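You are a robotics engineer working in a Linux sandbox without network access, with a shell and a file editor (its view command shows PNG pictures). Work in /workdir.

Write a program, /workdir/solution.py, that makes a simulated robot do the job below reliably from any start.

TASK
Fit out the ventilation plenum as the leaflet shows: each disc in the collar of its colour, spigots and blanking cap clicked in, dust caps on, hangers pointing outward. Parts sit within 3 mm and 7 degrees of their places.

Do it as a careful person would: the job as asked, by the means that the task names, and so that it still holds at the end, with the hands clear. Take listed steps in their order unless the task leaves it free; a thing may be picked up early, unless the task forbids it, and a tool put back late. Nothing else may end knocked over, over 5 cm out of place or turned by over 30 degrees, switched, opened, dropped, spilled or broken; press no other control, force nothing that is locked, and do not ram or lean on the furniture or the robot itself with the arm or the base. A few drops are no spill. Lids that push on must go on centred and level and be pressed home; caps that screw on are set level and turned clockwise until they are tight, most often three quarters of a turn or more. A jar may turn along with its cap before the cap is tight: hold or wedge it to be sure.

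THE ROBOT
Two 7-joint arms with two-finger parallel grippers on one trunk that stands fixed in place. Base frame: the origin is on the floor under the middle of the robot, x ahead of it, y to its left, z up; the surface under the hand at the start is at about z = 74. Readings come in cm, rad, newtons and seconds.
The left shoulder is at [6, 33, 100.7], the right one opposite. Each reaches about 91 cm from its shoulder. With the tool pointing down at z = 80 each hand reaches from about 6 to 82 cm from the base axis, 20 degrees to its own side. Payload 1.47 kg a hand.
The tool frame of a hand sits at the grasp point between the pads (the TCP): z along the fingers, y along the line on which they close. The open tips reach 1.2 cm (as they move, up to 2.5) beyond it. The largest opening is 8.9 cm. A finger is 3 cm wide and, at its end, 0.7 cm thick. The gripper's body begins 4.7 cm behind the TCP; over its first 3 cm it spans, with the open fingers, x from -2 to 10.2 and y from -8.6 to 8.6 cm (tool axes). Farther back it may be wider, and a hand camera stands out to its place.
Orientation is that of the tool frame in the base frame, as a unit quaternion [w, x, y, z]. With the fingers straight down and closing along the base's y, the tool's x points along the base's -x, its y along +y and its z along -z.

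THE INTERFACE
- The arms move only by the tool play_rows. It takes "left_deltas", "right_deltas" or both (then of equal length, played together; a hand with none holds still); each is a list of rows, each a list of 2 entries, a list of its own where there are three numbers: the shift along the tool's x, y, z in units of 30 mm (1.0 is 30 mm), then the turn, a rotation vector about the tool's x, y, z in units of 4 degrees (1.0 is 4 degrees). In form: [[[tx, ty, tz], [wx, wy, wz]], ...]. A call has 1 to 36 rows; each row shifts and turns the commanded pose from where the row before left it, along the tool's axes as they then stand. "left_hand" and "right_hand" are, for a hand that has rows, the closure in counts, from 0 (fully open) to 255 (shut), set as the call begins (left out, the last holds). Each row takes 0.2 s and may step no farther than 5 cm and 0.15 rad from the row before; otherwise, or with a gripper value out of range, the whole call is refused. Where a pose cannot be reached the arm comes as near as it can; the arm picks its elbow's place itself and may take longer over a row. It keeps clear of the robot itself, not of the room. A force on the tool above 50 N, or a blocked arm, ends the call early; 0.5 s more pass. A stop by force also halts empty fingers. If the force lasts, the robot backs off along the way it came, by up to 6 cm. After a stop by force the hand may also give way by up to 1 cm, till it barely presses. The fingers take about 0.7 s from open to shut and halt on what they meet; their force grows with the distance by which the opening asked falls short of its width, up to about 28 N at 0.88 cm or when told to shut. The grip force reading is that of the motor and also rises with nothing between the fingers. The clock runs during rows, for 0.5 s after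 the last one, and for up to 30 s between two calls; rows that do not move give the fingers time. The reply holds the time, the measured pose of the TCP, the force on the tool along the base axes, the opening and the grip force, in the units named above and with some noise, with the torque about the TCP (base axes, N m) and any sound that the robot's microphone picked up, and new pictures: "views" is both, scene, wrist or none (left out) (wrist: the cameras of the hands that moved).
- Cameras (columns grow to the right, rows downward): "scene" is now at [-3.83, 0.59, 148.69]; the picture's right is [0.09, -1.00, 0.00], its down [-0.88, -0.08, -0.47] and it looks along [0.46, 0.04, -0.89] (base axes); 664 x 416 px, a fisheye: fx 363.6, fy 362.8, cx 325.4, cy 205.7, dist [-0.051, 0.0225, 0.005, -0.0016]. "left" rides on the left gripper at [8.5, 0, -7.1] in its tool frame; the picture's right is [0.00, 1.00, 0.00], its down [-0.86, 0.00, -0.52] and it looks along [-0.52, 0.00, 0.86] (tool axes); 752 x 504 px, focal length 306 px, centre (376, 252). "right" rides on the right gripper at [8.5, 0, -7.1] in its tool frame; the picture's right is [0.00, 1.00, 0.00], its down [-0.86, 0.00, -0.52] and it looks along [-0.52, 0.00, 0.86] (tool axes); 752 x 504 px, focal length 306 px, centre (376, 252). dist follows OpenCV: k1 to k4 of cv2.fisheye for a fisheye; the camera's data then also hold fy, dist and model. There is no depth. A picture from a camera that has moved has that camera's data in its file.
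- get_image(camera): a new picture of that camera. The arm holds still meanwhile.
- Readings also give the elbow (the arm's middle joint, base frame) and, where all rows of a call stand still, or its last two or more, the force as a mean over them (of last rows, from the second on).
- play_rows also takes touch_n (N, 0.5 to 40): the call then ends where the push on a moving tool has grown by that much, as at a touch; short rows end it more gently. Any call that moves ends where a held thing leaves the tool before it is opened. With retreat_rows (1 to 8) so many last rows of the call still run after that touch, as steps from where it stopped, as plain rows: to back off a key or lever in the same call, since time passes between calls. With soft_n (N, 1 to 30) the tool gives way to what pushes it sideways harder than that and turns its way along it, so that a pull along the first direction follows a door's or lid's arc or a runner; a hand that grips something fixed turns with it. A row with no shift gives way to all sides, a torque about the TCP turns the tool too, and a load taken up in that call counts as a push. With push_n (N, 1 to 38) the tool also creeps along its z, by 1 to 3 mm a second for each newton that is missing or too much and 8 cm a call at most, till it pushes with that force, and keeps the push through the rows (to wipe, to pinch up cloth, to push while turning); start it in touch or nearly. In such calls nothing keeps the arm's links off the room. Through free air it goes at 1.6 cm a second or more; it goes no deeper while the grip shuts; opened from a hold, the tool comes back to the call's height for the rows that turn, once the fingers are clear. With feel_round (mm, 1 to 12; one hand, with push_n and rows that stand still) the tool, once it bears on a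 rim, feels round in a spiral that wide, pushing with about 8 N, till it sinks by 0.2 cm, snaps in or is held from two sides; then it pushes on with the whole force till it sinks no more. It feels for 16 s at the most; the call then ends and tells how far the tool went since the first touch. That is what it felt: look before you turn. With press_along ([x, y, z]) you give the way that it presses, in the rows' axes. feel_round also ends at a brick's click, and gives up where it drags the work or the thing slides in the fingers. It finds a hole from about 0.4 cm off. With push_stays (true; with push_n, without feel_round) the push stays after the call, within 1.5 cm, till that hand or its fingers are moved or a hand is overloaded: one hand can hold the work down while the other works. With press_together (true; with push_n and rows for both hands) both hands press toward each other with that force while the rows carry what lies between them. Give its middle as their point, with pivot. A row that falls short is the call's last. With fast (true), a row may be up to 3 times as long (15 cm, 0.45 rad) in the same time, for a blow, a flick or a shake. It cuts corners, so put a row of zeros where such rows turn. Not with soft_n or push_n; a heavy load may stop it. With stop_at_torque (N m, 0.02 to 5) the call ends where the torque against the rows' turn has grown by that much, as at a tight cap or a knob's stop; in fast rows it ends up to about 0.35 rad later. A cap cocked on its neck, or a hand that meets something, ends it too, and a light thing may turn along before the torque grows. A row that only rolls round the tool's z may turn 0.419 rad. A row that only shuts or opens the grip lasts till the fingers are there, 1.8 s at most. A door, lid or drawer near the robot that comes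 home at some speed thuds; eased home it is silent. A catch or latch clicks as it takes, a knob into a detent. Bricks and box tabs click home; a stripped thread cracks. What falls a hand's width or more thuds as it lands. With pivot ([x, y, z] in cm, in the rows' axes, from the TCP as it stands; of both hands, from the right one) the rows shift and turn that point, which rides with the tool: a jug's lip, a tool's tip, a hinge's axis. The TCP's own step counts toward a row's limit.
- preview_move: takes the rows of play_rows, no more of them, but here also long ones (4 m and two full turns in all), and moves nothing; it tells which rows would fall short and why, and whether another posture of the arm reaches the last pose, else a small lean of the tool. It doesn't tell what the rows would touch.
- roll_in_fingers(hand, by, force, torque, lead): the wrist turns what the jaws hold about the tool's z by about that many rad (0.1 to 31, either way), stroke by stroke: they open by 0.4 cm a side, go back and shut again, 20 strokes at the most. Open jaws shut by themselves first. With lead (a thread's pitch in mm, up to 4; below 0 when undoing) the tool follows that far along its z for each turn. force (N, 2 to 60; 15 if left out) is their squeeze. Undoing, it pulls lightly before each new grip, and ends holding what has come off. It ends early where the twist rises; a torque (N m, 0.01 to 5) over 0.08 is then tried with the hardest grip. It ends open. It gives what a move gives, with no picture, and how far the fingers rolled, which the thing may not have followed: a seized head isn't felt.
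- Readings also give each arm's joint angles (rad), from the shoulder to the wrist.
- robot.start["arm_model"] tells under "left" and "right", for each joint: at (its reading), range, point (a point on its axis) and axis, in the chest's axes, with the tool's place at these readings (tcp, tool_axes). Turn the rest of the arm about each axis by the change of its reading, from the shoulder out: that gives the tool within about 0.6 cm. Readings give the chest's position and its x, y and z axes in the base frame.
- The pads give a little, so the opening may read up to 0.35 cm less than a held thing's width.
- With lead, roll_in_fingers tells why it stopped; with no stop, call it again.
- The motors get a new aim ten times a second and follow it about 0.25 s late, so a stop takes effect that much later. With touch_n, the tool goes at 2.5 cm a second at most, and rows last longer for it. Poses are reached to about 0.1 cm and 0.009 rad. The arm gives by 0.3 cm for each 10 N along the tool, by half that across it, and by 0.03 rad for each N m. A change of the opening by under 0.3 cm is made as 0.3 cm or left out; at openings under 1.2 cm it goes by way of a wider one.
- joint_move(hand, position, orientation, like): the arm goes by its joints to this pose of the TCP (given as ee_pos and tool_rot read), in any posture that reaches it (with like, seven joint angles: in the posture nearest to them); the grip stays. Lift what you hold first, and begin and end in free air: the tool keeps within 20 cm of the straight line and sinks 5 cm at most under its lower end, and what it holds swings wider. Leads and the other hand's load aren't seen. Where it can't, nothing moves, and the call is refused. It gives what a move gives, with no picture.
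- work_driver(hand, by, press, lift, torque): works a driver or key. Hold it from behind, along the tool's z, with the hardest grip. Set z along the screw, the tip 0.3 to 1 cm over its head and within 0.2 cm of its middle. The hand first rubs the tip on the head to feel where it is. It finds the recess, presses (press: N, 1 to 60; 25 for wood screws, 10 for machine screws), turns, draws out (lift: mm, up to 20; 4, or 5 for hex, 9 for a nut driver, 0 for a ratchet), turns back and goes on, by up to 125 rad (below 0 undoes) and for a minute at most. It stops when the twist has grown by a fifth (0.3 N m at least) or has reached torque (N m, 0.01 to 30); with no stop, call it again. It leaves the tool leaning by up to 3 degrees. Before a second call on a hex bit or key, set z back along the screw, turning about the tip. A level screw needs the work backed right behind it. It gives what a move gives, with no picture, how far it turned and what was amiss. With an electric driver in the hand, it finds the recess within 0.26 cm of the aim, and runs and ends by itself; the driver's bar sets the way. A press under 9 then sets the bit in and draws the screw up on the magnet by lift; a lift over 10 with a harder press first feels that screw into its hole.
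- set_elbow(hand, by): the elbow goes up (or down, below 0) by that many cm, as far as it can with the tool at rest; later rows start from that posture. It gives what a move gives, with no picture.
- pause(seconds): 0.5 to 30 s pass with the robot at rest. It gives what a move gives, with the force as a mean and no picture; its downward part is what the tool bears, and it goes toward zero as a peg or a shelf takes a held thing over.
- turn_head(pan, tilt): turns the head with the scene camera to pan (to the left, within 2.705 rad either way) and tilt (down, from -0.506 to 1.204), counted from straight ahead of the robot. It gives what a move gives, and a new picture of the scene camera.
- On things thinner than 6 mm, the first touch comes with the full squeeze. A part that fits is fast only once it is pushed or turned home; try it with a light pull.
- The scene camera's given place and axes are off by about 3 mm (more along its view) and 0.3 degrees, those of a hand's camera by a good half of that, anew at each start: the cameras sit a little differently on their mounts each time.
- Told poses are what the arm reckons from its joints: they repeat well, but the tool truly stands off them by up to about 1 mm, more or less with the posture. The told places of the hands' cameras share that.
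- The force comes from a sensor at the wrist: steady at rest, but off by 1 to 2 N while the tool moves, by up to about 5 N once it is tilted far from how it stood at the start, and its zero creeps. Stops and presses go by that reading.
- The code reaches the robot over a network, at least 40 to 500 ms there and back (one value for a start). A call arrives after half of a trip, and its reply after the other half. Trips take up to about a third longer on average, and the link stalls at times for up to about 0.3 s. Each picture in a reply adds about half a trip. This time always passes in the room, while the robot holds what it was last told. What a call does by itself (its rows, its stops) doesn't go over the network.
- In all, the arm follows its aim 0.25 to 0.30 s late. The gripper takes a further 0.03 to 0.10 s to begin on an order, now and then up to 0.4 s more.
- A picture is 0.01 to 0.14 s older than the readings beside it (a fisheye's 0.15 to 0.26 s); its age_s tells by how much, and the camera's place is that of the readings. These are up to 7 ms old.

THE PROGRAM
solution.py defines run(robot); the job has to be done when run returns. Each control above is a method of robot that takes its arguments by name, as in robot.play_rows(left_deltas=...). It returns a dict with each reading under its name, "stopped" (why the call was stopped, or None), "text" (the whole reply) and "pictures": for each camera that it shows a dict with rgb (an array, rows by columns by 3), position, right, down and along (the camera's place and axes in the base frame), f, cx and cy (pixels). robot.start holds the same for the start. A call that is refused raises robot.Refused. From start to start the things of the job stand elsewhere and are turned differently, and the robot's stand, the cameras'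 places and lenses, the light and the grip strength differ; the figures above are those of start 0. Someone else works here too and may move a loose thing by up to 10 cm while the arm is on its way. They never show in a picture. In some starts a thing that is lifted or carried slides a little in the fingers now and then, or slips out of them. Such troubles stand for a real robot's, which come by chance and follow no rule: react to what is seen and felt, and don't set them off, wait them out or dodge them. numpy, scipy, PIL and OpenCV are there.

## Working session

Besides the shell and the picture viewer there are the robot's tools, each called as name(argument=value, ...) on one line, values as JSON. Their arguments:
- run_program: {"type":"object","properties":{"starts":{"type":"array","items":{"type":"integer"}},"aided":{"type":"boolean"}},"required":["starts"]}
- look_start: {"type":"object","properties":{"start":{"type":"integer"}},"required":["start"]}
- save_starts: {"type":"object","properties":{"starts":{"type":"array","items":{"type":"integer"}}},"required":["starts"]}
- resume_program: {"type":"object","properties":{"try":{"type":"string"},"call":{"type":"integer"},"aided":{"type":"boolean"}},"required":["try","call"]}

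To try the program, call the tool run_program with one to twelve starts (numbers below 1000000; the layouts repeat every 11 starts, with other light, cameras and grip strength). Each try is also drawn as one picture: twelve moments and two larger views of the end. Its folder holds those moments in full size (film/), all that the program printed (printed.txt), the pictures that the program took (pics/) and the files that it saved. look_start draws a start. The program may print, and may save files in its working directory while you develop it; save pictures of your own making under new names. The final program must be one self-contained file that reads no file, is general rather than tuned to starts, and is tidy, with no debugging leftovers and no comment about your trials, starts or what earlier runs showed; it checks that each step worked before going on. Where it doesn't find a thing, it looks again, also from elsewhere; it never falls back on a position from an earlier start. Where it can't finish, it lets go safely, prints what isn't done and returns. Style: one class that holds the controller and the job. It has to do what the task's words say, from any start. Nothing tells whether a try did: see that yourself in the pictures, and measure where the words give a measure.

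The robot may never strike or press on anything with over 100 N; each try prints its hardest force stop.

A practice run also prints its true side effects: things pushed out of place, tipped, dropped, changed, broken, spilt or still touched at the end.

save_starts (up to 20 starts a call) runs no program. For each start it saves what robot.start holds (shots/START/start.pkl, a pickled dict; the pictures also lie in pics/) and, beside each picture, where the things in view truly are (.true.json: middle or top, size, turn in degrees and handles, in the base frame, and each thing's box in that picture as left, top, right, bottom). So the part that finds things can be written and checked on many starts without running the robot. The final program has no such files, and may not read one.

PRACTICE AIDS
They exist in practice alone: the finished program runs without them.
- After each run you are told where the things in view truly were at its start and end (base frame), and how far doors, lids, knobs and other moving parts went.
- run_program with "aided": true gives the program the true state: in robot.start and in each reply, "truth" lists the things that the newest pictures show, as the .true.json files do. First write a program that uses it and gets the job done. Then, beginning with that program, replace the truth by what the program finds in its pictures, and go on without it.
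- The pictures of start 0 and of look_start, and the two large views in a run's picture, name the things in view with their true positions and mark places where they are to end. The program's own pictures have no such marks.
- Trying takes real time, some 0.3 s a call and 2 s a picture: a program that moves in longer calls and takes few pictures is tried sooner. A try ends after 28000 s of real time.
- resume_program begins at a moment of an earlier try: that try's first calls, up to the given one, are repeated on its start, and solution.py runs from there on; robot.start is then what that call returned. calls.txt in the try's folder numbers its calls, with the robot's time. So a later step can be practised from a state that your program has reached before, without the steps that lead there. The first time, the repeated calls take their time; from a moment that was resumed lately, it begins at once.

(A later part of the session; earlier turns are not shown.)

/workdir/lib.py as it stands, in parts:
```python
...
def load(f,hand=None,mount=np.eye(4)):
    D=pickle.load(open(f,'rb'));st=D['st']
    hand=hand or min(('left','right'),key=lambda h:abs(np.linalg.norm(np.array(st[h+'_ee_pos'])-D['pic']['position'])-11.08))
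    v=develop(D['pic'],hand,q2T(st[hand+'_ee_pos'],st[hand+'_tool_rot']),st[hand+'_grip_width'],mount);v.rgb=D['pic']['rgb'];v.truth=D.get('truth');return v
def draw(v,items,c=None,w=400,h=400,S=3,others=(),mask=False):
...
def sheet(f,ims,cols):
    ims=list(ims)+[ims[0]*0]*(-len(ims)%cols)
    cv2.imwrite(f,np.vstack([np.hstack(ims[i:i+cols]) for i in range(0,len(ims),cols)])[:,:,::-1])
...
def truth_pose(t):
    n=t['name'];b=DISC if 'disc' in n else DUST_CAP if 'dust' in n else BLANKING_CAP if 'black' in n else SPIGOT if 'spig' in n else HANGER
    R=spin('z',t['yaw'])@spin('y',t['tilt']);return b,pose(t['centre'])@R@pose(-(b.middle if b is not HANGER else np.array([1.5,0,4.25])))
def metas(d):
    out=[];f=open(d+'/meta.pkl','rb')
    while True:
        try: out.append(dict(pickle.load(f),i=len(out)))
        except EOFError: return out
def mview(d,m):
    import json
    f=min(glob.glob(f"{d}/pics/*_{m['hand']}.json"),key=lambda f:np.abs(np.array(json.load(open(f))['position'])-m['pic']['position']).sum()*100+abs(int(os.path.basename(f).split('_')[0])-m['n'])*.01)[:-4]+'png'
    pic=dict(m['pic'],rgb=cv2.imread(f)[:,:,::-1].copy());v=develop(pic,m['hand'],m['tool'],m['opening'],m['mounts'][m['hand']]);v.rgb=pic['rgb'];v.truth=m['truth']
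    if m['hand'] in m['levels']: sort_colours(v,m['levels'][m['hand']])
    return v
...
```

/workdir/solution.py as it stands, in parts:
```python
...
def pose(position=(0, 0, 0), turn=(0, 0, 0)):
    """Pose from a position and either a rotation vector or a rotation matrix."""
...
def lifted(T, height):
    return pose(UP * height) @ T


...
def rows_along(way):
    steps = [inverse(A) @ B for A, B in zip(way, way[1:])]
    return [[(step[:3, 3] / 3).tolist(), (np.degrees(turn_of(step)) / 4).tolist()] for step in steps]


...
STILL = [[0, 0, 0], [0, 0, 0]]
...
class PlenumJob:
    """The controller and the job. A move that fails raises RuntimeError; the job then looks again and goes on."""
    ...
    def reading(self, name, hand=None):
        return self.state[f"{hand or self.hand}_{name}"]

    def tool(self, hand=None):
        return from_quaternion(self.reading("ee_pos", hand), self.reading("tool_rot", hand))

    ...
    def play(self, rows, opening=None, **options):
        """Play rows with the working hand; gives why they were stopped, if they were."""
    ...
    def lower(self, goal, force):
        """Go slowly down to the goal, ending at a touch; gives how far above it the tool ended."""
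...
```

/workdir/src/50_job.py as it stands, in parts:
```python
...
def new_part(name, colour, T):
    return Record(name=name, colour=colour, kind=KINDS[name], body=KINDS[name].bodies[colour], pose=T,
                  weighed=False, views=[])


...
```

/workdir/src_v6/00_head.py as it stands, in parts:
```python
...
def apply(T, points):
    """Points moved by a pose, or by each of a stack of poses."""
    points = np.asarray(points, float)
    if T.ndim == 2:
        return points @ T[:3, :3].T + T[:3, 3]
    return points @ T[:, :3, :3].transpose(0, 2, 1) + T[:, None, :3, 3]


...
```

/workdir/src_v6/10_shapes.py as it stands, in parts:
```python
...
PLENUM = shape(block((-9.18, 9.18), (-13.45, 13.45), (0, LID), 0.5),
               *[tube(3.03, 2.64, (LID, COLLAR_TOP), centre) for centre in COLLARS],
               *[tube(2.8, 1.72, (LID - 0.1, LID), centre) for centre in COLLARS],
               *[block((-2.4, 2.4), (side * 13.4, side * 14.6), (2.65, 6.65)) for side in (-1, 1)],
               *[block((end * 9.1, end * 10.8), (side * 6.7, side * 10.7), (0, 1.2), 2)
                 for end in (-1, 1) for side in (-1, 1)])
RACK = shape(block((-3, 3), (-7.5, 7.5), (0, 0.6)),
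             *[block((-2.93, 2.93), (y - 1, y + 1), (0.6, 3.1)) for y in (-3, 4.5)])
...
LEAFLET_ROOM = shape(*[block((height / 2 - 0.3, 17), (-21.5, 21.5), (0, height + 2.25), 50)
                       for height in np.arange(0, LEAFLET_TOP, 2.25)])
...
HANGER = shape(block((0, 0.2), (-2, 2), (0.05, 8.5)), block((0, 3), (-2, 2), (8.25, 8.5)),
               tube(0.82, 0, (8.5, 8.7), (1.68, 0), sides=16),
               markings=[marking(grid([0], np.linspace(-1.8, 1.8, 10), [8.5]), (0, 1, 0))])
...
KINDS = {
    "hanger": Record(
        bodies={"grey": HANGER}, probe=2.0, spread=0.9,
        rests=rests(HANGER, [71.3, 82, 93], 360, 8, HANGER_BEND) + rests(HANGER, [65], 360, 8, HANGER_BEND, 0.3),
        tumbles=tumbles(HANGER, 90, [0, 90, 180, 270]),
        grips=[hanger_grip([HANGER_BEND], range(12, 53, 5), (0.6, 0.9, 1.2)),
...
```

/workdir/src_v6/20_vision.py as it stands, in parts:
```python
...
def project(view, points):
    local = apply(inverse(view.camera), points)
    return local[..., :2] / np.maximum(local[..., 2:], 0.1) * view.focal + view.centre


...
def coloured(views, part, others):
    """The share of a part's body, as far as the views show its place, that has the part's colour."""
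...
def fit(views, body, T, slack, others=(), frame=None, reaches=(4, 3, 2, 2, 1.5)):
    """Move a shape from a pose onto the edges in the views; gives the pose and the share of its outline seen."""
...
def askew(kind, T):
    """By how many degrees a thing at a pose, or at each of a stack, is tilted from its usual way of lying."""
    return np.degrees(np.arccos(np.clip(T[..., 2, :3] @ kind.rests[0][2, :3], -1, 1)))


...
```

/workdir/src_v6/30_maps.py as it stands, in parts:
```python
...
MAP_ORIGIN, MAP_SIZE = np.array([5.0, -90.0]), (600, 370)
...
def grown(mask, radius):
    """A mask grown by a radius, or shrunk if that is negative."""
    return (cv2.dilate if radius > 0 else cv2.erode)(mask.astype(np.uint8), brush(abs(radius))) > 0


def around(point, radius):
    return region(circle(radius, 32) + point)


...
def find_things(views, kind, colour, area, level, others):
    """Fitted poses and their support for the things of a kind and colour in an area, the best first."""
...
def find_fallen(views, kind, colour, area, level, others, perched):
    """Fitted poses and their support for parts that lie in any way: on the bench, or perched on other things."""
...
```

```bash
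cd /workdir && ls runs/020_start12 | head -30; grep -rh "hardest" runs/*/*.txt | sort | uniq -c | head; cat exp.py | head -30; cat fall.py | head -30; grep -h -A12 "enter(" runs/0{15,16,17,18,19,20}_start*/log.txt | grep -A8 "enter(.* t1[1-5][0-9]\." | grep "enter(\|touch_n\|push_n" | cut -c1-200 | sed 's/stopped in row/STOP/; s/(.*hand): the force on the tool//' | cut -c1-150 | head -150
```

```text
calls.txt
film
film.png
log.txt
meta.pkl
pics
printed.txt
solution.py
state_108.pkl
state_121.pkl
state_135.pkl
state_148.pkl
state_161.pkl
state_174.pkl
state_187.pkl
state_201.pkl
state_214.pkl
state_228.pkl
state_242.pkl
state_255.pkl
state_268.pkl
state_283.pkl
state_297.pkl
state_30.pkl
state_312.pkl
state_325.pkl
state_44.pkl
state_55.pkl
state_69.pkl
state_78.pkl
      1 >> feel [46.9  22.49 86.2 ] [0.1, -0.3, 1.8] 5.52 136.1 | stopped in row 5 (left hand): it sank and bears again, or is held from two sides; the commanded pose is now the measured one | ["left joints allow a turn about the tool's z of: [3.316, -2.618]", 'the left tool went since the first touch: [-0.65, -0.13, -1.46]', 'stops so far: 1, the hardest at 50 N', 'stopped in row 5 (left hand): it sank and bears again, or is held from two sides; the commanded pose is now the measured one'] 
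      1 >> open [38.81 22.64 85.21] [-0.2, 0.0, 0.1] 2.32 23.8 | None | ["left joints allow a turn about the tool's z of: [3.491, -3.491]", 'stops so far: 1, the hardest at 50 N'] 
      1 >> open [38.83 22.58 90.2 ] [0.2, -0.2, 0.2] 2.28 107.8 | None | ["left joints allow a turn about the tool's z of: [2.618, -5.236]", 'stops so far: 1, the hardest at 50 N'] 
      1 >> open [39.11 22.53 85.42] [0.1, 0.0, 0.3] 6.6 80.5 | None | ["left joints allow a turn about the tool's z of: [3.491, -3.491]", 'stops so far: 1, the hardest at 50 N'] 
      1 >> open [42.59 27.67 87.96] [0.8, -0.2, 0.8] 5.57 165.4 | None | ["right joints allow a turn about the tool's z of: [1.396, -6.109]", 'stops so far: 1, the hardest at 50 N'] 
      1 >> open [47.01 14.14 85.94] [0.0, 0.1, 0.3] 2.28 52.9 | None | ["left joints allow a turn about the tool's z of: [1.92, -4.189]", 'stops so far: 1, the hardest at 50 N'] 
      1 >> open [47.09 22.52 85.43] [0.2, 0.1, 0.5] 6.6 139.8 | None | ["left joints allow a turn about the tool's z of: [3.316, -2.793]", 'stops so far: 1, the hardest at 50 N'] 
      1 >> p12 [38.77 22.54 86.8 ] [-4.4, 1.1, 11.5] 5.59 73.3 | None | ["left joints allow a turn about the tool's z of: [3.491, -3.491]", 'stops so far: 1, the hardest at 50 N'] 
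      1 >> p12 [38.83 22.59 90.21] [-5.0, -0.8, 11.4] 0.81 102.4 | None | ["left joints allow a turn about the tool's z of: [2.618, -5.236]", 'stops so far: 1, the hardest at 50 N'] 
      1 >> p12 [42.59 27.7  87.94] [-1.1, -2.6, 10.8] 4.0 163.0 | None | ["right joints allow a turn about the tool's z of: [1.571, -6.109]", 'stops so far: 1, the hardest at 50 N'] 

# experiment: stop after the first insertion attempt
class Stop(Exception): pass
_play = Debug.play
def play(self, rows, opening=None, **options):
    if self.held and options.get('fast') and len(rows) > 8:
        T = self.tool(); 
        for r in rows:
            T = T @ pose(np.array(r[0]) * 3, np.radians(np.array(r[1]) * 4)); P = T @ self.held.in_hand
            pass
    return _play(self, rows, opening, **options)
Debug.play = play
def _stop(self, *a): raise Stop()
Debug.enter = _stop
_la = Debug.look_around
def la(self, place):
    _la(self, place); raise Stop()
Debug.look_around = la
from lib import *
GH=shape(tube(2.2, 0, (-2, 1.5)))
def cases(dirs=('runs/016_start4','runs/016_start5','runs/016_start6')):
    for d in dirs:
        D=pickle.load(open(min(glob.glob(d+'/state_*.pkl'),key=lambda f:int(f.split('_')[-1][:-4])),'rb'))
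        bench=np.unpackbits(D['bench']).reshape(MAP_SIZE)>0
        M=metas(d);groups={}
        for m in M:
            for s in m['stack']:
                if s.startswith('DROPPED'): groups.setdefault(s,[]).append(m)
        for s,ms in groups.items():
            name,colour,mode,x,y=s[8:].split('|');p=np.array([float(x),float(y),74.])
            others=[Record(body=b,pose=f.pose) for b,f in zip((PLENUM,LEAFLET_ROOM,RACK),D['fixtures'])]
            th=ms[-1]['things'][len(others):]
            for nm,T in th:
                if nm: 
                    q=min([q for q in D['parts'] if q.name==nm],key=lambda q:gap(q.pose,T));others.append(new_part(nm,q.colour,T))
                elif gap(T,pose(p))>.1: others.append(Record(body=GH,pose=T))
            truth={tuple(np.round(t['centre'],0)):t for m in ms for t in m['truth'] or [] if name in t['name'] and (name!='disc' or colour in t['name'])}
            truth=[t for t in truth.values() if all(np.linalg.norm(middle_of(o)-t['centre'])>2.5 for o in others[3:])]
            yield Record(d=d,n=ms[0]['n'],name=name,colour=colour,mode=mode,p=p,others=others,bench=bench,ms=ms,truth=truth,level=D['fixtures'][0].pose[2,3],views=lambda d=d,ms=ms:[mview(d,m) for m in ms])
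def report(c,found,vs,dt,ims):
    body=KINDS[c.name].bodies[c.colour];s=f'{c.d[-1]}/{c.n} {c.colour} {c.name} {c.mode} {dt:.1f}s: '
    for T,sup in found[:3]:
        m=apply(T,body.middle if c.name!='hanger' else [1.5,0,4.25]);s+=f'[{m[0]:.1f},{m[1]:.1f},{m[2]:.1f} t{tilt_of(T):.0f} s{sup:.2f} c{coloured(vs,new_part(c.name,c.colour,T),c.others):.2f}] '
    print(s,'TRUE',[(t['centre'],t['tilt']) for t in c.truth],flush=True)
    v=vs[len(vs)//2]
    if found:
        near=clearest(vs,apply(found[0][0],body.middle),c.others,1);v=near[0] if near else v
        im=draw(v,[(body,found[0][0])],None,250,250,2,c.others)
  39   89.0   enter((42.65,0.39,85.47 y90 t143.2))
  41   92.9    . play right=[14] touch_n=4 > r [42.68  0.37 89.03] F[-0.2, -0.3, -0.1] w4.0 STOP 7  changed by as much as was asked; the commanded pos
  42   94.2    . play right=[9] touch_n=8 > r [42.7   0.37 89.02] F[-0.7, -0.4, 0.2] w4.0 STOP 3  changed by as much as was asked; the commanded pose 
  43  102.9    . play right=[6] push_n=10 feel_round=5 > r [42.6   0.17 85.43] F[-0.6, 0.0, 1.1] w4.0 the right tool went since the first touch: [-0.1
  44  103.8    . play right=[1] touch_n=6 > r [42.6   0.19 85.43] F[-1.9, -1.1, 5.1] w4.0 
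  45  105.8    . play right=[6] push_n=5 > r [42.6   0.19 85.43] F[-1.8, -1.1, 5.2] w4.0 
  66  149.2   enter((42.68,27.74,85.39 y-90 t143.1))
  68  154.1    . play left=[14] touch_n=4 > l [42.66 27.65 86.98] F[0.0, -1.2, -1.3] w4.0 STOP 12  changed by as much as was asked; the commanded pose
  69  155.8    . play left=[5] touch_n=8 > l [42.64 27.67 85.23] F[0.1, -2.8, -0.1] w4.0 
  70  157.8    . play left=[6] push_n=5 > l [42.63 27.65 85.15] F[-0.7, -2.4, 2.5] w4.0 
  56  138.3   enter((57.61,7.71,85.56 y-90 t143.4))
  58  144.8    . play left=[14] touch_n=4 > l [57.63  7.64 85.69] F[0.4, 0.2, -0.2] w4.0 STOP 14  changed by as much as was asked; the commanded pose 
  59  147.0    . play left=[6] push_n=5 > l [57.63  7.62 85.69] F[-0.9, 0.9, 3.4] w4.0 
  81  201.9   enter((57.59,-19.43,85.63 y90 t143.0))
  83  208.1    . play right=[14] touch_n=4 > r [ 57.51 -19.49  85.39] F[-0.6, 0.7, 2.0] w4.0 
  84  210.3    . play right=[6] push_n=5 > r [ 57.51 -19.47  85.39] F[-1.2, 0.3, 4.7] w4.0 
  92  189.9   enter((57.62,-14.74,85.59 y90 t143.1))
  94  194.9    . play right=[14] touch_n=4 > r [ 57.6  -14.76  85.4 ] F[0.2, 1.6, 0.1] w4.0 
  95  196.8    . play right=[6] push_n=5 > r [ 57.6  -14.71  85.4 ] F[-1.5, 0.1, 4.4] w4.0 
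 126  257.9   enter((57.56,12.59,85.55 y-90 t143.2))
 128  262.9    . play left=[14] touch_n=4 > l [57.54 12.62 85.27] F[0.2, -2.3, -0.3] w4.0 
 129  264.8    . play left=[6] push_n=5 > l [57.48 12.63 85.2 ] F[-1.8, -2.2, 3.5] w4.0 
  47  101.2   enter((42.61,17.80,85.42 y-90 t143.0))
  49  106.6    . play left=[14] touch_n=4 > l [42.62 17.75 85.2 ] F[-0.3, 1.4, 0.1] w4.0 
  50  108.5    . play left=[6] push_n=5 > l [42.61 17.73 85.2 ] F[-1.5, 2.4, 4.4] w4.0 
  82  173.2   enter((42.64,-9.73,85.61 y90 t143.3))
  84  178.4    . play right=[14] touch_n=4 > r [42.58 -9.68 85.41] F[0.4, 0.8, -0.8] w4.0 
  85  180.4    . play right=[6] push_n=5 > r [42.66 -9.68 85.36] F[-1.4, 0.2, 4.4] w4.0 
  49  118.1   enter((57.45,7.91,85.55 y-90 t143.2))
  51  123.2    . play left=[14] touch_n=4 > l [57.47  8.07 86.84] F[0.7, 2.0, -1.2] w4.0 STOP 12  changed by as much as was asked; the commanded pose 
  52  124.8    . play left=[4] touch_n=8 > l [57.46  8.02 85.35] F[-0.1, 4.4, -0.1] w4.0 
  53  126.8    . play left=[6] push_n=5 > l [57.49  8.   85.32] F[-1.1, 4.7, 3.5] w4.0 
  74  175.5   enter((57.57,-19.66,85.56 y90 t143.1))
  76  180.9    . play left=[14] touch_n=4 > l [ 57.6  -19.68  85.29] F[-0.3, 0.8, 1.0] w4.0 
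  77  183.0    . play left=[6] push_n=5 > l [ 57.59 -19.69  85.29] F[-0.7, 1.2, 4.8] w4.0 
 141  324.9   enter((62.59,-14.74,85.71 y90 t142.7))
 143  328.6    . play right=[14] touch_n=4 > r [ 62.66 -14.68  89.02] F[-0.4, 0.0, 0.2] w4.0 STOP 8  changed by as much as was asked; the commanded po
 144  329.8    . play right=[9] touch_n=8 > r [ 62.58 -14.73  88.97] F[-0.8, 0.1, 1.2] w4.0 STOP 3  changed by as much as was asked; the commanded pos
 145  335.5    . play right=[6] push_n=10 feel_round=5 > r [ 62.63 -14.82  85.38] F[-0.5, 0.8, 0.9] w4.0 the right tool went since the first touch: [0
 146  336.3    . play right=[1] touch_n=6 > r [ 62.63 -14.82  85.38] F[-0.2, 0.3, 0.4] w4.0 
 147  338.2    . play right=[6] push_n=5 > r [ 62.63 -14.8   85.38] F[-1.9, -0.2, 4.0] w4.0 
 173  393.4   enter((62.59,12.79,85.59 y-90 t143.0))
 175  397.2    . play right=[14] touch_n=4 > r [62.65 12.83 88.88] F[-0.2, -0.3, 0.9] w4.0 STOP 9  changed by as much as was asked; the commanded pose
 176  398.5    . play right=[8] touch_n=8 > r [62.62 12.8  88.88] F[-0.1, -0.3, 0.6] w4.0 STOP 3  changed by as much as was asked; the commanded pose 
 177  403.2    . play right=[6] push_n=10 feel_round=5 > r [62.61 12.97 85.31] F[0.4, -0.6, 0.7] w4.0 the right tool went since the first touch: [-0.0
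 178  404.1    . play right=[1] touch_n=6 > r [62.61 12.97 85.31] F[-0.1, -0.4, 0.6] w4.0 
 179  405.9    . play right=[6] push_n=5 > r [62.61 12.96 85.31] F[-1.1, -0.9, 3.4] w4.0 
 549 1169.8   enter((58.56,7.32,86.20 y-135 t149.8))
 551 1173.6    . play left=[8] touch_n=4 > l [58.54  7.23 86.38] F[-0.8, -0.1, 1.7] w5.52 STOP 8  changed by as much as was asked; the commanded pose 
 552 1175.5    . play left=[6] push_n=36 > l [58.52  7.25 85.9 ] F[-16.9, 9.5, 33.6] w5.52 heard: snap
  77  203.9   enter((47.51,-4.46,85.46 y90 t143.2))
  79  209.9    . play right=[14] touch_n=4 > r [47.55 -4.62 86.17] F[-0.3, -2.1, -0.6] w4.0 STOP 13  changed by as much as was asked; the commanded po
  80  211.9    . play right=[3] touch_n=8 > r [47.56 -4.62 85.34] F[-0.1, -1.3, 0.0] w4.0 STOP 3  changed by as much as was asked; the commanded pose 
  81  214.1    . play right=[6] push_n=5 > r [47.57 -4.62 85.33] F[-0.7, -1.4, 4.5] w4.0 
 107  283.8   enter((47.46,22.92,85.94 y90 t148.0))
 109  289.9    . play right=[14] touch_n=4 > r [47.42 22.88 85.69] F[2.8, -0.3, -0.8] w4.0 
 110  292.1    . play right=[6] push_n=5 > r [47.44 22.92 85.48] F[1.7, -1.5, 5.0] w4.0 
 463 1166.7   enter((43.95,17.73,86.17 y45 t150.1))
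 465 1171.7    . play left=[8] touch_n=4 > l [43.99 17.8  86.35] F[-0.2, 0.5, 0.6] w5.51 STOP 8  changed by as much as was asked; the commanded pose n
 466 1173.8    . play left=[6] push_n=36 > l [44.07 17.82 85.95] F[-13.4, 4.0, 37.3] w5.49 heard: snap
 476 1196.6   enter((52.28,17.28,86.22 y-45 t149.8))
 478 1201.7    . play left=[8] touch_n=4 > l [52.35 17.26 86.28] F[-0.6, 0.4, 1.1] w5.56 STOP 8  changed by as much as was asked; the commanded pose n
 479 1204.0    . play left=[6] push_n=36 > l [52.38 17.21 85.91] F[-11.9, 4.1, 35.3] w5.56 heard: snap
  75  173.9   enter((52.53,17.91,85.58 y-90 t145.9))
  77  179.4    . play left=[14] touch_n=4 > l [52.54 17.98 85.55] F[0.1, 1.9, -1.0] w4.0 STOP 14  changed by as much as was asked; the commanded pose 
  78  181.3    . play left=[6] push_n=5 > l [52.61 17.98 85.25] F[-1.3, 2.8, 3.7] w4.0 
  89  201.2   enter((52.56,-9.77,85.66 y90 t146.2))
  91  205.3    . play right=[14] touch_n=4 > r [52.59 -9.78 89.04] F[0.6, -0.6, 0.0] w4.0 STOP 8  changed by as much as was asked; the commanded pose 
  92  206.5    . play right=[9] touch_n=8 > r [52.57 -9.78 89.05] F[0.1, -0.6, 0.3] w4.0 STOP 3  changed by as much as was asked; the commanded pose n
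  93  212.3    . play right=[6] push_n=10 feel_round=5 > r [52.62 -9.97 85.43] F[0.2, -0.5, -0.1] w4.0 the right tool went since the first touch: [0.0
  94  213.2    . play right=[1] touch_n=6 > r [52.62 -9.97 85.43] F[0.2, -0.9, -0.2] w4.0 
  95  215.1    . play right=[6] push_n=5 > r [52.62 -9.96 85.43] F[-1.3, -1.5, 4.2] w4.0 
  80  173.9   enter((42.63,27.80,85.34 y-90 t142.9))
  82  177.5    . play left=[14] touch_n=4 > l [42.62 27.78 89.  ] F[-0.5, -0.3, -0.2] w4.0 STOP 7  changed by as much as was asked; the commanded pose
  83  179.4    . play left=[6] push_n=10 > l [42.67 27.75 89.  ] F[-3.5, 0.9, 9.6] w4.0 
  84  187.6    . play left=[6] push_n=10 feel_round=5 > l [42.53 27.97 85.42] F[0.2, -0.5, 0.4] w4.0 the left tool went since the first touch: [-0.14,
  85  188.7    . play left=[1] touch_n=6 > l [42.52 27.97 85.41] F[-0.3, -0.3, 0.1] w4.0 STOP 1  changed by as much as was asked; the commanded pose n
  86  190.6    . play left=[6] push_n=5 > l [42.53 27.96 85.41] F[-1.2, 0.3, 2.4] w4.0 
 113  253.4   enter((42.54,0.62,85.62 y90 t148.3))
 115  258.6    . play right=[14] touch_n=4 > r [42.57  0.56 85.58] F[-1.2, -0.4, 1.3] w4.0 STOP 14  changed by as much as was asked; the commanded pos
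 116  260.5    . play right=[6] push_n=5 > r [42.57  0.57 85.58] F[-1.6, -1.0, 3.5] w4.0 
 154  361.8   enter((47.54,-4.54,85.17 y-90 t126.9))
 156  366.7    . play right=[14] touch_n=4 > r [47.58 -4.54 84.87] F[0.0, -3.1, -0.4] w4.0 
 157  368.5    . play right=[6] push_n=5 > r [47.62 -4.48 84.29] F[-0.8, -3.3, 5.1] w4.0 
 194  457.3   enter((47.53,22.64,85.54 y90 t148.0))
 196  460.8    . play right=[14] touch_n=4 > r [47.62 22.64 88.98] F[0.1, -0.8, -0.9] w4.0 STOP 8  changed by as much as was asked; the commanded pose
 197  462.6    . play right=[6] push_n=10 > r [47.57 22.58 87.01] F[-0.6, -3.0, -0.5] w4.0 
 198  464.4    . play right=[6] push_n=5 > r [47.56 22.66 85.48] F[-0.3, -2.4, -0.1] w4.0 
  93  212.2   enter((42.45,-9.67,85.45 y89 t143.1))
  95  217.6    . play right=[14] touch_n=4 > r [42.45 -9.73 85.22] F[1.4, -2.6, 1.3] w4.0 STOP 14  changed by as much as was asked; the commanded pose
  96  219.4    . play right=[6] push_n=5 > r [42.46 -9.73 85.21] F[0.3, -3.6, 5.9] w4.0 
 117  261.0   enter((42.51,17.92,85.50 y-90 t143.1))
 119  266.4    . play left=[14] touch_n=4 > l [42.52 17.88 85.24] F[-0.2, -0.8, -0.1] w4.0 STOP 14  changed by as much as was asked; the commanded pos
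 120  268.2    . play left=[6] push_n=5 > l [42.52 17.87 85.24] F[-0.9, -0.2, 2.8] w4.0 
  62  141.6   enter((57.53,-19.89,85.62 y89 t143.0))
  64  145.5    . play right=[14] touch_n=4 > r [ 57.47 -19.72  88.64] F[1.7, 0.7, -0.5] w4.0 STOP 9  passed its limit at 50 N (the readings are from a
  65  147.4    . play right=[6] push_n=10 > r [ 57.51 -19.84  86.53] F[1.6, 0.2, -0.2] w4.0 
  66  149.3    . play right=[6] push_n=5 > r [ 57.53 -19.84  85.84] F[1.6, 0.6, 0.2] w4.0 
  86  189.3   enter((57.46,7.65,85.73 y-90 t146.2))
  88  193.6    . play right=[14] touch_n=4 > r [57.57  7.67 88.97] F[-1.3, -0.5, -0.6] w4.0 STOP 8  changed by as much as was asked; the commanded pos
  89  195.5    . play right=[6] push_n=10 > r [57.59  7.7  88.96] F[-3.9, -1.3, 9.8] w4.0 
  90  200.5    . play right=[6] push_n=10 feel_round=5 > r [57.43  7.77 85.35] F[-1.9, -0.4, -1.0] w4.0 the right tool went since the first touch: [-0
  91  201.4    . play right=[1] touch_n=6 > r [57.42  7.76 85.4 ] F[-1.7, -0.1, -1.8] w4.0 
  92  203.3    . play right=[6] push_n=5 > r [57.47  7.78 85.34] F[-3.4, -1.7, 3.7] w4.0 
  91  241.4   enter((57.58,-14.75,85.67 y90 t146.1))
  93  246.2    . play right=[14] touch_n=4 > r [ 57.59 -14.75  88.55] F[-0.2, 0.1, -0.9] w3.99 STOP 9  passed its limit at 50 N (the readings are from
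  94  248.2    . play right=[6] push_n=10 > r [ 57.62 -14.93  86.79] F[-0.6, -3.4, -0.1] w3.99 
  95  250.3    . play right=[6] push_n=5 > r [ 57.59 -14.94  86.12] F[-0.1, -3.1, -0.1] w3.99 
 136  364.4   enter((57.56,12.52,85.83 y-90 t142.6))
 138  369.8    . play right=[14] touch_n=4 > r [57.58 12.64 87.15] F[-0.7, 0.4, -2.1] w3.99 STOP 12  changed by as much as was asked; the commanded po
 139  371.9    . play right=[6] push_n=10 > r [57.59 12.61 86.28] F[-4.0, -2.5, 4.1] w3.99 
 140  373.9    . play right=[6] push_n=5 > r [57.59 12.61 86.27] F[-3.7, -2.3, 3.9] w3.99 
  59  129.5   enter((62.43,-14.74,85.70 y90 t143.1))
  61  134.6    . play right=[14] touch_n=4 > r [ 62.44 -14.66  85.44] F[-0.7, -0.9, 0.1] w4.0 
  62  136.5    . play right=[6] push_n=5 > r [ 62.46 -14.64  85.43] F[-1.7, -1.4, 3.9] w4.0 
  82  177.9   enter((62.44,12.85,85.62 y-89 t143.3))
  84  182.9    . play left=[14] touch_n=4 > l [62.49 12.85 85.45] F[-0.6, -0.8, 2.0] w4.0 
  85  184.8    . play left=[6] push_n=5 > l [62.49 12.85 85.44] F[-0.5, -0.5, 4.1] w4.0 
  40   79.0   enter((57.49,22.18,85.32 y90 t127.3))
  42   84.7    . play right=[14] touch_n=4 > r [57.5  22.21 85.48] F[-1.3, 0.5, 0.3] w4.0 STOP 14  changed by as much as was asked; the commanded pose
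  43   86.6    . play right=[6] push_n=5 > r [57.48 22.19 85.49] F[-2.0, -0.7, 3.7] w4.0 
  55  112.7   enter((57.55,-4.47,85.37 y-90 t133.0))
  57  117.2    . play right=[14] touch_n=4 > r [57.61 -4.51 87.47] F[-0.3, -1.0, -0.8] w4.0 STOP 11  changed by as much as was asked; the commanded po
  58  119.0    . play right=[6] push_n=10 > r [57.59 -4.56 86.08] F[-1.0, -2.2, 0.7] w4.0 
  59  121.0    . play right=[6] push_n=5 > r [57.58 -4.53 85.6 ] F[-0.6, -2.4, 0.9] w4.0 
 258  479.2   enter((62.01,-0.46,90.79 y-90 t150.1))
 260  483.6    . play right=[9] touch_n=4 > r [62.01 -0.38 90.72] F[-0.2, 0.5, 1.9] w0.81 STOP 9  changed by as much as was asked; the commanded pose 
 261  485.5    . play right=[6] push_n=22 > r [62.05 -0.36 90.7 ] F[-8.5, -2.5, 22.0] w0.81 
  62  156.6   enter((52.54,-9.46,85.81 y90 t143.0))
  64  160.9    . play right=[14] touch_n=4 > r [52.51 -9.52 89.87] F[0.5, -0.3, 0.0] w4.0 STOP 6  changed by as much as was asked; the commanded pose 
  65  163.1    . play right=[6] push_n=10 > r [52.58 -9.44 89.87] F[-1.6, -2.9, 9.7] w4.0 
  66  170.5    . play right=[6] push_n=10 feel_round=5 > r [ 52.25 -10.18  87.1 ] F[0.4, 0.4, -1.1] w4.0 the right tool went since the first touch: [-
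  67  171.9    . play right=[4] touch_n=6 > r [ 52.26 -10.12  87.03] F[0.6, 1.0, -1.9] w4.0 STOP 3  changed by as much as was asked; the commanded pos
  68  174.1    . play right=[6] push_n=5 > r [ 52.28 -10.11  87.02] F[-1.5, -0.3, 3.2] w4.0 
  87  215.2   enter((52.64,17.49,85.71 y-90 t145.8))
  89  221.6    . play right=[14] touch_n=4 > r [52.69 17.52 85.77] F[-0.2, 0.5, -0.4] w4.0 STOP 14  changed by as much as was asked; the commanded pos
  90  223.8    . play right=[6] push_n=5 > r [52.69 17.5  85.76] F[-1.6, -0.3, 4.6] w4.0 
  48  100.0   enter((57.56,7.87,85.49 y-90 t143.1))
  50  105.1    . play left=[14] touch_n=4 > l [57.58  7.77 85.33] F[-0.5, 0.1, 1.4] w4.0 
  51  107.0    . play left=[6] push_n=5 > l [57.58  7.76 85.33] F[-0.9, 0.6, 4.6] w4.0 
  71  145.3   enter((57.48,-19.49,85.75 y90 t143.2))
  73  150.4    . play right=[14] touch_n=4 > r [ 57.49 -19.49  85.46] F[-0.5, -0.8, 0.5] w4.0 
  74  152.3    . play right=[6] push_n=5 > r [ 57.53 -19.45  85.45] F[-1.5, -1.7, 4.4] w4.0 
```

```bash
cd /workdir && cat src/*.py > solution.py && cat >> solution.py <<'E'

def run(robot):
    J = PlenumJob(robot); J.hand = 'right'
    np.set_printoptions(precision=2, suppress=True)
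    T0 = J.tool()
    home = pose((57.53,-19.89,85.62), T0[:3,:3])
    def show(tag):
        print(tag, J.tool()[:3,3], J.reading('contact_force'), J.reading('ft_torque'), [l[:110] for l in J.state['text'].splitlines() if l.startswith(('stop', 'heard'))], flush=True)
    J.lower(lifted(home, 4.2), 4); show('top')
    for h in np.arange(4.0, 1.0, -0.15):
        J.play(rows_along([J.tool(), lifted(home, h)]) + [STILL] * 2); show(f'{h:.2f}')
        if np.linalg.norm(J.reading('contact_force')) > 25: break
    r = robot.get_image(camera='right')
    print([ (t['name'], t['centre'], t['tilt'], t['yaw']) for t in r['truth'] if 'hanger' in t['name']])
E
```

```text
(no output)
```

resume_program(try="020_start12", call=63, aided=true)

```text
start 12: the program ran to its end; ended at 171 s after 22 calls; force stops 1, the hardest at 50 N; side effects: vp hanger0 is still touched; picture: runs/021_start12/film.png
truly, at the start (base frame, cm): green restrictor disc middle [49.6, -57.4, 75.1], turned 175.0 degrees; red dust cap middle [42.2, -6.3, 75.6], turned 115.0 degrees; blue restrictor disc middle [60.6, 26.5, 75.1], turned 105.0 degrees; red dust cap middle [55.9, -38.4, 75.6], turned 49.0 degrees; yellow restrictor disc middle [77.2, 19.2, 75.1], turned 73.0 degrees; red dust cap middle [47.9, 15.4, 75.6], turned -153.0 degrees; purple restrictor disc middle [54.1, 41.0, 75.1], turned 68.0 degrees; red dust cap middle [68.5, 17.6, 75.6], turned 29.0 degrees; orange restrictor disc middle [73.0, -23.5, 75.1], turned 80.0 degrees; red dust cap middle [42.3, -34.7, 75.6], turned 123.0 degrees; hanger bracket middle [55.8, -28.6, 74.2], turned 169.0 degrees; hanger bracket middle [70.5, -11.6, 74.2], turned 106.0 degrees; duct spigot middle [73.9, 4.4,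 76.7], turned -6.0 degrees; black blanking cap middle [66.1, 37.5, 75.6], turned -78.0 degrees; duct spigot middle [46.7, 27.5, 76.7], turned 36.0 degrees; duct spigot middle [42.1, 4.2, 76.7], turned 6.0 degrees
truly, at the end (base frame, cm): red dust cap middle [42.2, -6.3, 75.6], turned 115.0 degrees; blue restrictor disc middle [60.6, 26.5, 75.1], turned 105.0 degrees; red dust cap middle [55.9, -38.4, 75.6], turned 49.0 degrees; yellow restrictor disc middle [77.2, 19.2, 75.1], turned 73.0 degrees; red dust cap middle [47.9, 15.4, 75.6], turned -153.0 degrees; purple restrictor disc middle [54.1, 41.0, 75.1], turned 68.0 degrees; red dust cap middle [68.5, 17.6, 75.6], turned 29.0 degrees; orange restrictor disc middle [73.0, -23.5, 75.1], turned 80.0 degrees; red dust cap middle [42.3, -34.7, 75.6], turned 123.0 degrees; hanger bracket middle [57.6, -21.5, 83.6], turned -90.0 degrees; hanger bracket middle [73.8, -12.9, 74.2], turned 133.0 degrees; duct spigot middle [73.9, 4.4, 76.7], turned -6.0 degrees; black blanking cap middle [66.1, 37.5, 75.6], turned -78.0 degrees; duct spigot middle [46.7, 27.5, 76.7], turned 36.0 degrees; duct spigot middle [42.1, 4.2, 76.7], turned 6.0 degrees; duct spigot middle [49.6, -48.6, 76.7], turned -140.0 degrees
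top [ 57.57 -19.91  89.92] [1.9, -0.5, -0.5] [0.09, 0.21, -0.15] []
4.00 [ 57.43 -19.87  89.59] [2.0, 0.1, -0.1] [0.08, 0.24, -0.18] []
3.85 [ 57.54 -19.91  89.46] [1.4, 0.0, 0.0] [0.12, 0.17, -0.11] []
3.70 [ 57.54 -19.93  89.32] [1.4, -0.1, -0.2] [0.11, 0.17, -0.13] []
3.55 [ 57.58 -19.83  89.17] [1.5, 0.0, -0.3] [0.09, 0.18, -0.14] []
3.40 [ 57.53 -19.92  89.02] [1.2, 0.2, 0.1] [0.09, 0.16, -0.1] []
3.25 [ 57.57 -19.93  88.89] [1.7, 0.6, -0.4] [0.01, 0.2, -0.15] []
3.10 [ 57.47 -19.8   88.73] [1.4, 0.1, -0.1] [0.09, 0.17, -0.13] []
2.95 [ 57.53 -19.84  88.63] [1.2, 2.2, 0.5] [0.23, 0.18, -0.09] []
2.80 [ 57.56 -19.88  88.63] [1.4, 0.1, -0.3] [0.07, 0.17, -0.13] ['stops so far: 1, the hardest at 50 N', 'stopped in row 2 (right hand): the force on the tool passed its limit at 50 N (the readings are from after the']
2.65 [ 57.58 -19.89  88.26] [1.7, 0.3, -0.5] [0.03, 0.21, -0.15] ['stops so far: 1, the hardest at 50 N']
2.50 [ 57.5  -19.86  88.14] [1.6, 0.1, -0.5] [0.06, 0.18, -0.14] ['stops so far: 1, the hardest at 50 N']
2.35 [ 57.56 -19.91  87.98] [1.3, 0.1, -0.3] [0.06, 0.16, -0.12] ['stops so far: 1, the hardest at 50 N']
2.20 [ 57.47 -19.91  87.83] [1.6, 0.2, -0.1] [0.08, 0.18, -0.14] ['stops so far: 1, the hardest at 50 N']
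2.05 [ 57.57 -19.95  87.71] [1.5, 0.3, -0.1] [0.07, 0.18, -0.13] ['stops so far: 1, the hardest at 50 N']
1.90 [ 57.48 -19.83  87.46] [1.3, 0.4, -0.4] [0.01, 0.14, -0.12] ['stops so far: 1, the hardest at 50 N']
1.75 [ 57.56 -19.85  87.37] [1.0, 0.7, -0.2] [0.06, 0.19, -0.12] ['stops so far: 1, the hardest at 50 N']
1.60 [ 57.53 -19.89  87.24] [1.6, 1.5, -0.7] [0.13, 0.2, -0.17] ['stops so far: 1, the hardest at 50 N']
1.45 [ 57.5  -19.86  87.1 ] [1.1, 2.6, -1.0] [0.14, 0.14, -0.05] ['stops so far: 1, the hardest at 50 N']
1.30 [ 57.59 -19.91  86.91] [1.0, 2.9, 0.0] [0.2, 0.18, -0.06] ['stops so far: 1, the hardest at 50 N']
1.15 [ 57.58 -19.92  86.81] [1.4, 2.8, 0.4] [0.21, 0.16, -0.06] ['stops so far: 1, the hardest at 50 N']
[('hanger bracket', [57.6, -21.5, 83.6], 1, -90.0), ('hanger bracket', [73.8, -12.9, 74.2], 71, 133.0)]
```

```bash
cd /workdir && grep -n "parts \|take_stock(\|look_around(" runs/020_start13/log.txt | head -20 | cut -c1-100,100-900 | grep -o "^[0-9]*: *[0-9]* \|take_stock.*\|look_around\|grey hanger ([^)]*)" | tr '\n' ' '; echo; sed -n 8,40p lib.py; tail -n +30 fall.py
```

```text
40:  34  take_stock([14], arr(600, 370)) 42:  34  grey hanger (69.06,-15.32,74.61 y93 t73.9) grey hanger (58.41,-22.42,74.26 y42 t71.3) 66:  42  look_around 74:  49  take_stock([3], arr(600, 370), arr(600, 370), hanger) 76:  49  grey hanger (72.63,-15.95,77.24 y-102 t93.2) grey hanger (58.42,-22.37,74.27 y42 t71.3) 95:  55  look_around 103:  62  take_stock([3], arr(600, 370), arr(600, 370), hanger) 105:  62  grey hanger (72.63,-15.95,77.24 y-102 t93.2) grey hanger (58.25,-26.32,74.24 y72 t71.3) 124:  68  look_around 132:  75  take_stock([3], arr(600, 370), arr(600, 370), hanger) 134:  75  grey hanger (72.63,-15.95,77.24 y-102 t93.2) grey hanger (56.52,-31.81,74.25 y71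 t71.3) 229: 109  look_around 237: 116  take_stock([3], arr(600, 370), arr(600, 370), hanger) 239: 116  grey hanger (72.67,-15.37,74.28 y73 t71.3) 408: 178  look_around 416: 185  take_stock([3], arr(600, 370), arr(600, 370), disc) 418: 185  
    hand=hand or min(('left','right'),key=lambda h:abs(np.linalg.norm(np.array(st[h+'_ee_pos'])-D['pic']['position'])-11.08))
    v=develop(D['pic'],hand,q2T(st[hand+'_ee_pos'],st[hand+'_tool_rot']),st[hand+'_grip_width'],mount);v.rgb=D['pic']['rgb'];v.truth=D.get('truth');return v
def draw(v,items,c=None,w=400,h=400,S=3,others=(),mask=False):
    c=project(v,apply(items[0][1],items[0][0].middle)) if c is None else np.array(c)
    rgb=v.rgb.copy()
    if mask: rgb[~v.free,2]=120
    M=np.array([[S,0,w/2-c[0]*S],[0,S,h/2-c[1]*S]]);im=cv2.warpAffine(rgb,M,(w,h),flags=cv2.INTER_CUBIC)
    for b,T in items:
        t=edge_terms(v,b,T,others,1.5)
        for u,s in zip(project(v,t.points),t.support):
            q=np.int32(np.round(M@[u[0],u[1],1]))
            if 0<=q[0]<w-1 and 0<=q[1]<h-1: im[q[1]:q[1]+2,q[0]:q[0]+2]=(0,255,255) if s>.4 else (255,0,255)
    return im
def sheet(f,ims,cols):
    ims=list(ims)+[ims[0]*0]*(-len(ims)%cols)
    cv2.imwrite(f,np.vstack([np.hstack(ims[i:i+cols]) for i in range(0,len(ims),cols)])[:,:,::-1])
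def yaw(T): return math.degrees(math.atan2(T[1,0],T[0,0]))
def truth_pose(t):
    n=t['name'];b=DISC if 'disc' in n else DUST_CAP if 'dust' in n else BLANKING_CAP if 'black' in n else SPIGOT if 'spig' in n else HANGER
    R=spin('z',t['yaw'])@spin('y',t['tilt']);return b,pose(t['centre'])@R@pose(-(b.middle if b is not HANGER else np.array([1.5,0,4.25])))
def metas(d):
    out=[];f=open(d+'/meta.pkl','rb')
    while True:
        try: out.append(dict(pickle.load(f),i=len(out)))
        except EOFError: return out
def mview(d,m):
    import json
    f=min(glob.glob(f"{d}/pics/*_{m['hand']}.json"),key=lambda f:np.abs(np.array(json.load(open(f))['position'])-m['pic']['position']).sum()*100+abs(int(os.path.basename(f).split('_')[0])-m['n'])*.01)[:-4]+'png'
    pic=dict(m['pic'],rgb=cv2.imread(f)[:,:,::-1].copy());v=develop(pic,m['hand'],m['tool'],m['opening'],m['mounts'][m['hand']]);v.rgb=pic['rgb'];v.truth=m['truth']
    if m['hand'] in m['levels']: sort_colours(v,m['levels'][m['hand']])
    return v
def topview(v,T,r=3.2,S=50):
    g=(grid(np.arange(2*r*S),np.arange(2*r*S))/S-r)[:,::-1];P=apply(T,np.column_stack([g[:,0],-g[:,1],np.zeros(len(g))]));n=int(2*r*S)
        im=draw(v,[(body,found[0][0])],None,250,250,2,c.others)
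    else: im=draw(v,[],project(v,c.p),250,250,.5)
    cv2.putText(im,f"{c.d[-1]}/{c.n} {c.name} {found[0][1] if found else 0:.2f}",(2,14),0,.45,(255,255,0),1);ims.append(im)
```

```bash
cd /workdir && export OMP_NUM_THREADS=1 OPENBLAS_NUM_THREADS=1 && cat > u19.py <<'E'
from lib import *
d='runs/020_start13';M=metas(d);ms=[m for m in M if 42<m['n']<=49];vs=[mview(d,m) for m in ms]
D=pickle.load(open(d+'/state_34.pkl','rb'))
others=[Record(body=b,pose=f.pose) for b,f in zip((PLENUM,LEAFLET_ROOM,RACK),D['fixtures'])]+[new_part(q.name,q.colour,q.pose) for q in D['parts'] if q.name!='hanger']
bench=np.unpackbits(D['bench']).reshape(MAP_SIZE)>0
area=around(np.array([73,-11,74.]),26)&grown(bench,-1);k=KINDS['hanger'];level=others[0].pose[2,3]
a=find_things(vs,k,'grey',area,level,others);b=sorted(find_fallen(vs,k,'grey',area,level,others,False),key=lambda x:-x[1])
for nm,F in (('usual',a),('fallen',b)):
    for T,s in F[:6]: print(nm,apply(T,HANGER.middle),round(float(askew(k,T))),round(s,2),round(coloured(vs,new_part('hanger','grey',T),others),2))
tr=[t for t in ms[-1]['truth'] if 'hanger' in t['name']];print(tr)
t=min(tr,key=lambda t:-t['centre'][0]);TT=truth_pose(t)[1];print(fit(vs,HANGER,TT,(.3,.3,.1,2,2,2),others)[1])
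F=[T for T,s in b if askew(k,T)>30 and T[0,3]>66][0]
sheet('v.png',[draw(v,[(HANGER,T)],project(v,apply(TT,HANGER.middle)),330,330,2.5,others) for T in (TT,F) for v in vs],3)
E
python3 u19.py
```

```text
usual [ 73.93 -11.87  75.49] 22 0.66 0.9
usual [ 61.86 -19.28  74.25] 0 0.64 0.98
fallen [ 74.07 -11.57  78.37] 66 0.65 0.94
fallen [ 74.09 -11.53  78.15] 66 0.64 0.94
fallen [ 73.94 -11.91  77.76] 53 0.63 0.91
fallen [ 73.97 -11.88  77.72] 55 0.63 0.91
fallen [ 73.9  -11.99  76.08] 29 0.62 0.89
fallen [ 74.2  -11.22  78.93] 75 0.61 0.93
[{'name': 'hanger bracket', 'centre': [74.2, -11.0, 74.2], 'size': [3.0, 4.0, 8.5], 'yaw': 72.0, 'tilt': 71, 'foot_top_z': [71.4, 77.0]}, {'name': 'hanger bracket', 'centre': [62.0, -19.2, 74.2], 'size': [3.0, 4.0, 8.5], 'yaw': 42.0, 'tilt': 71, 'foot_top_z': [71.4, 77.0]}]
0.55183922184239
```

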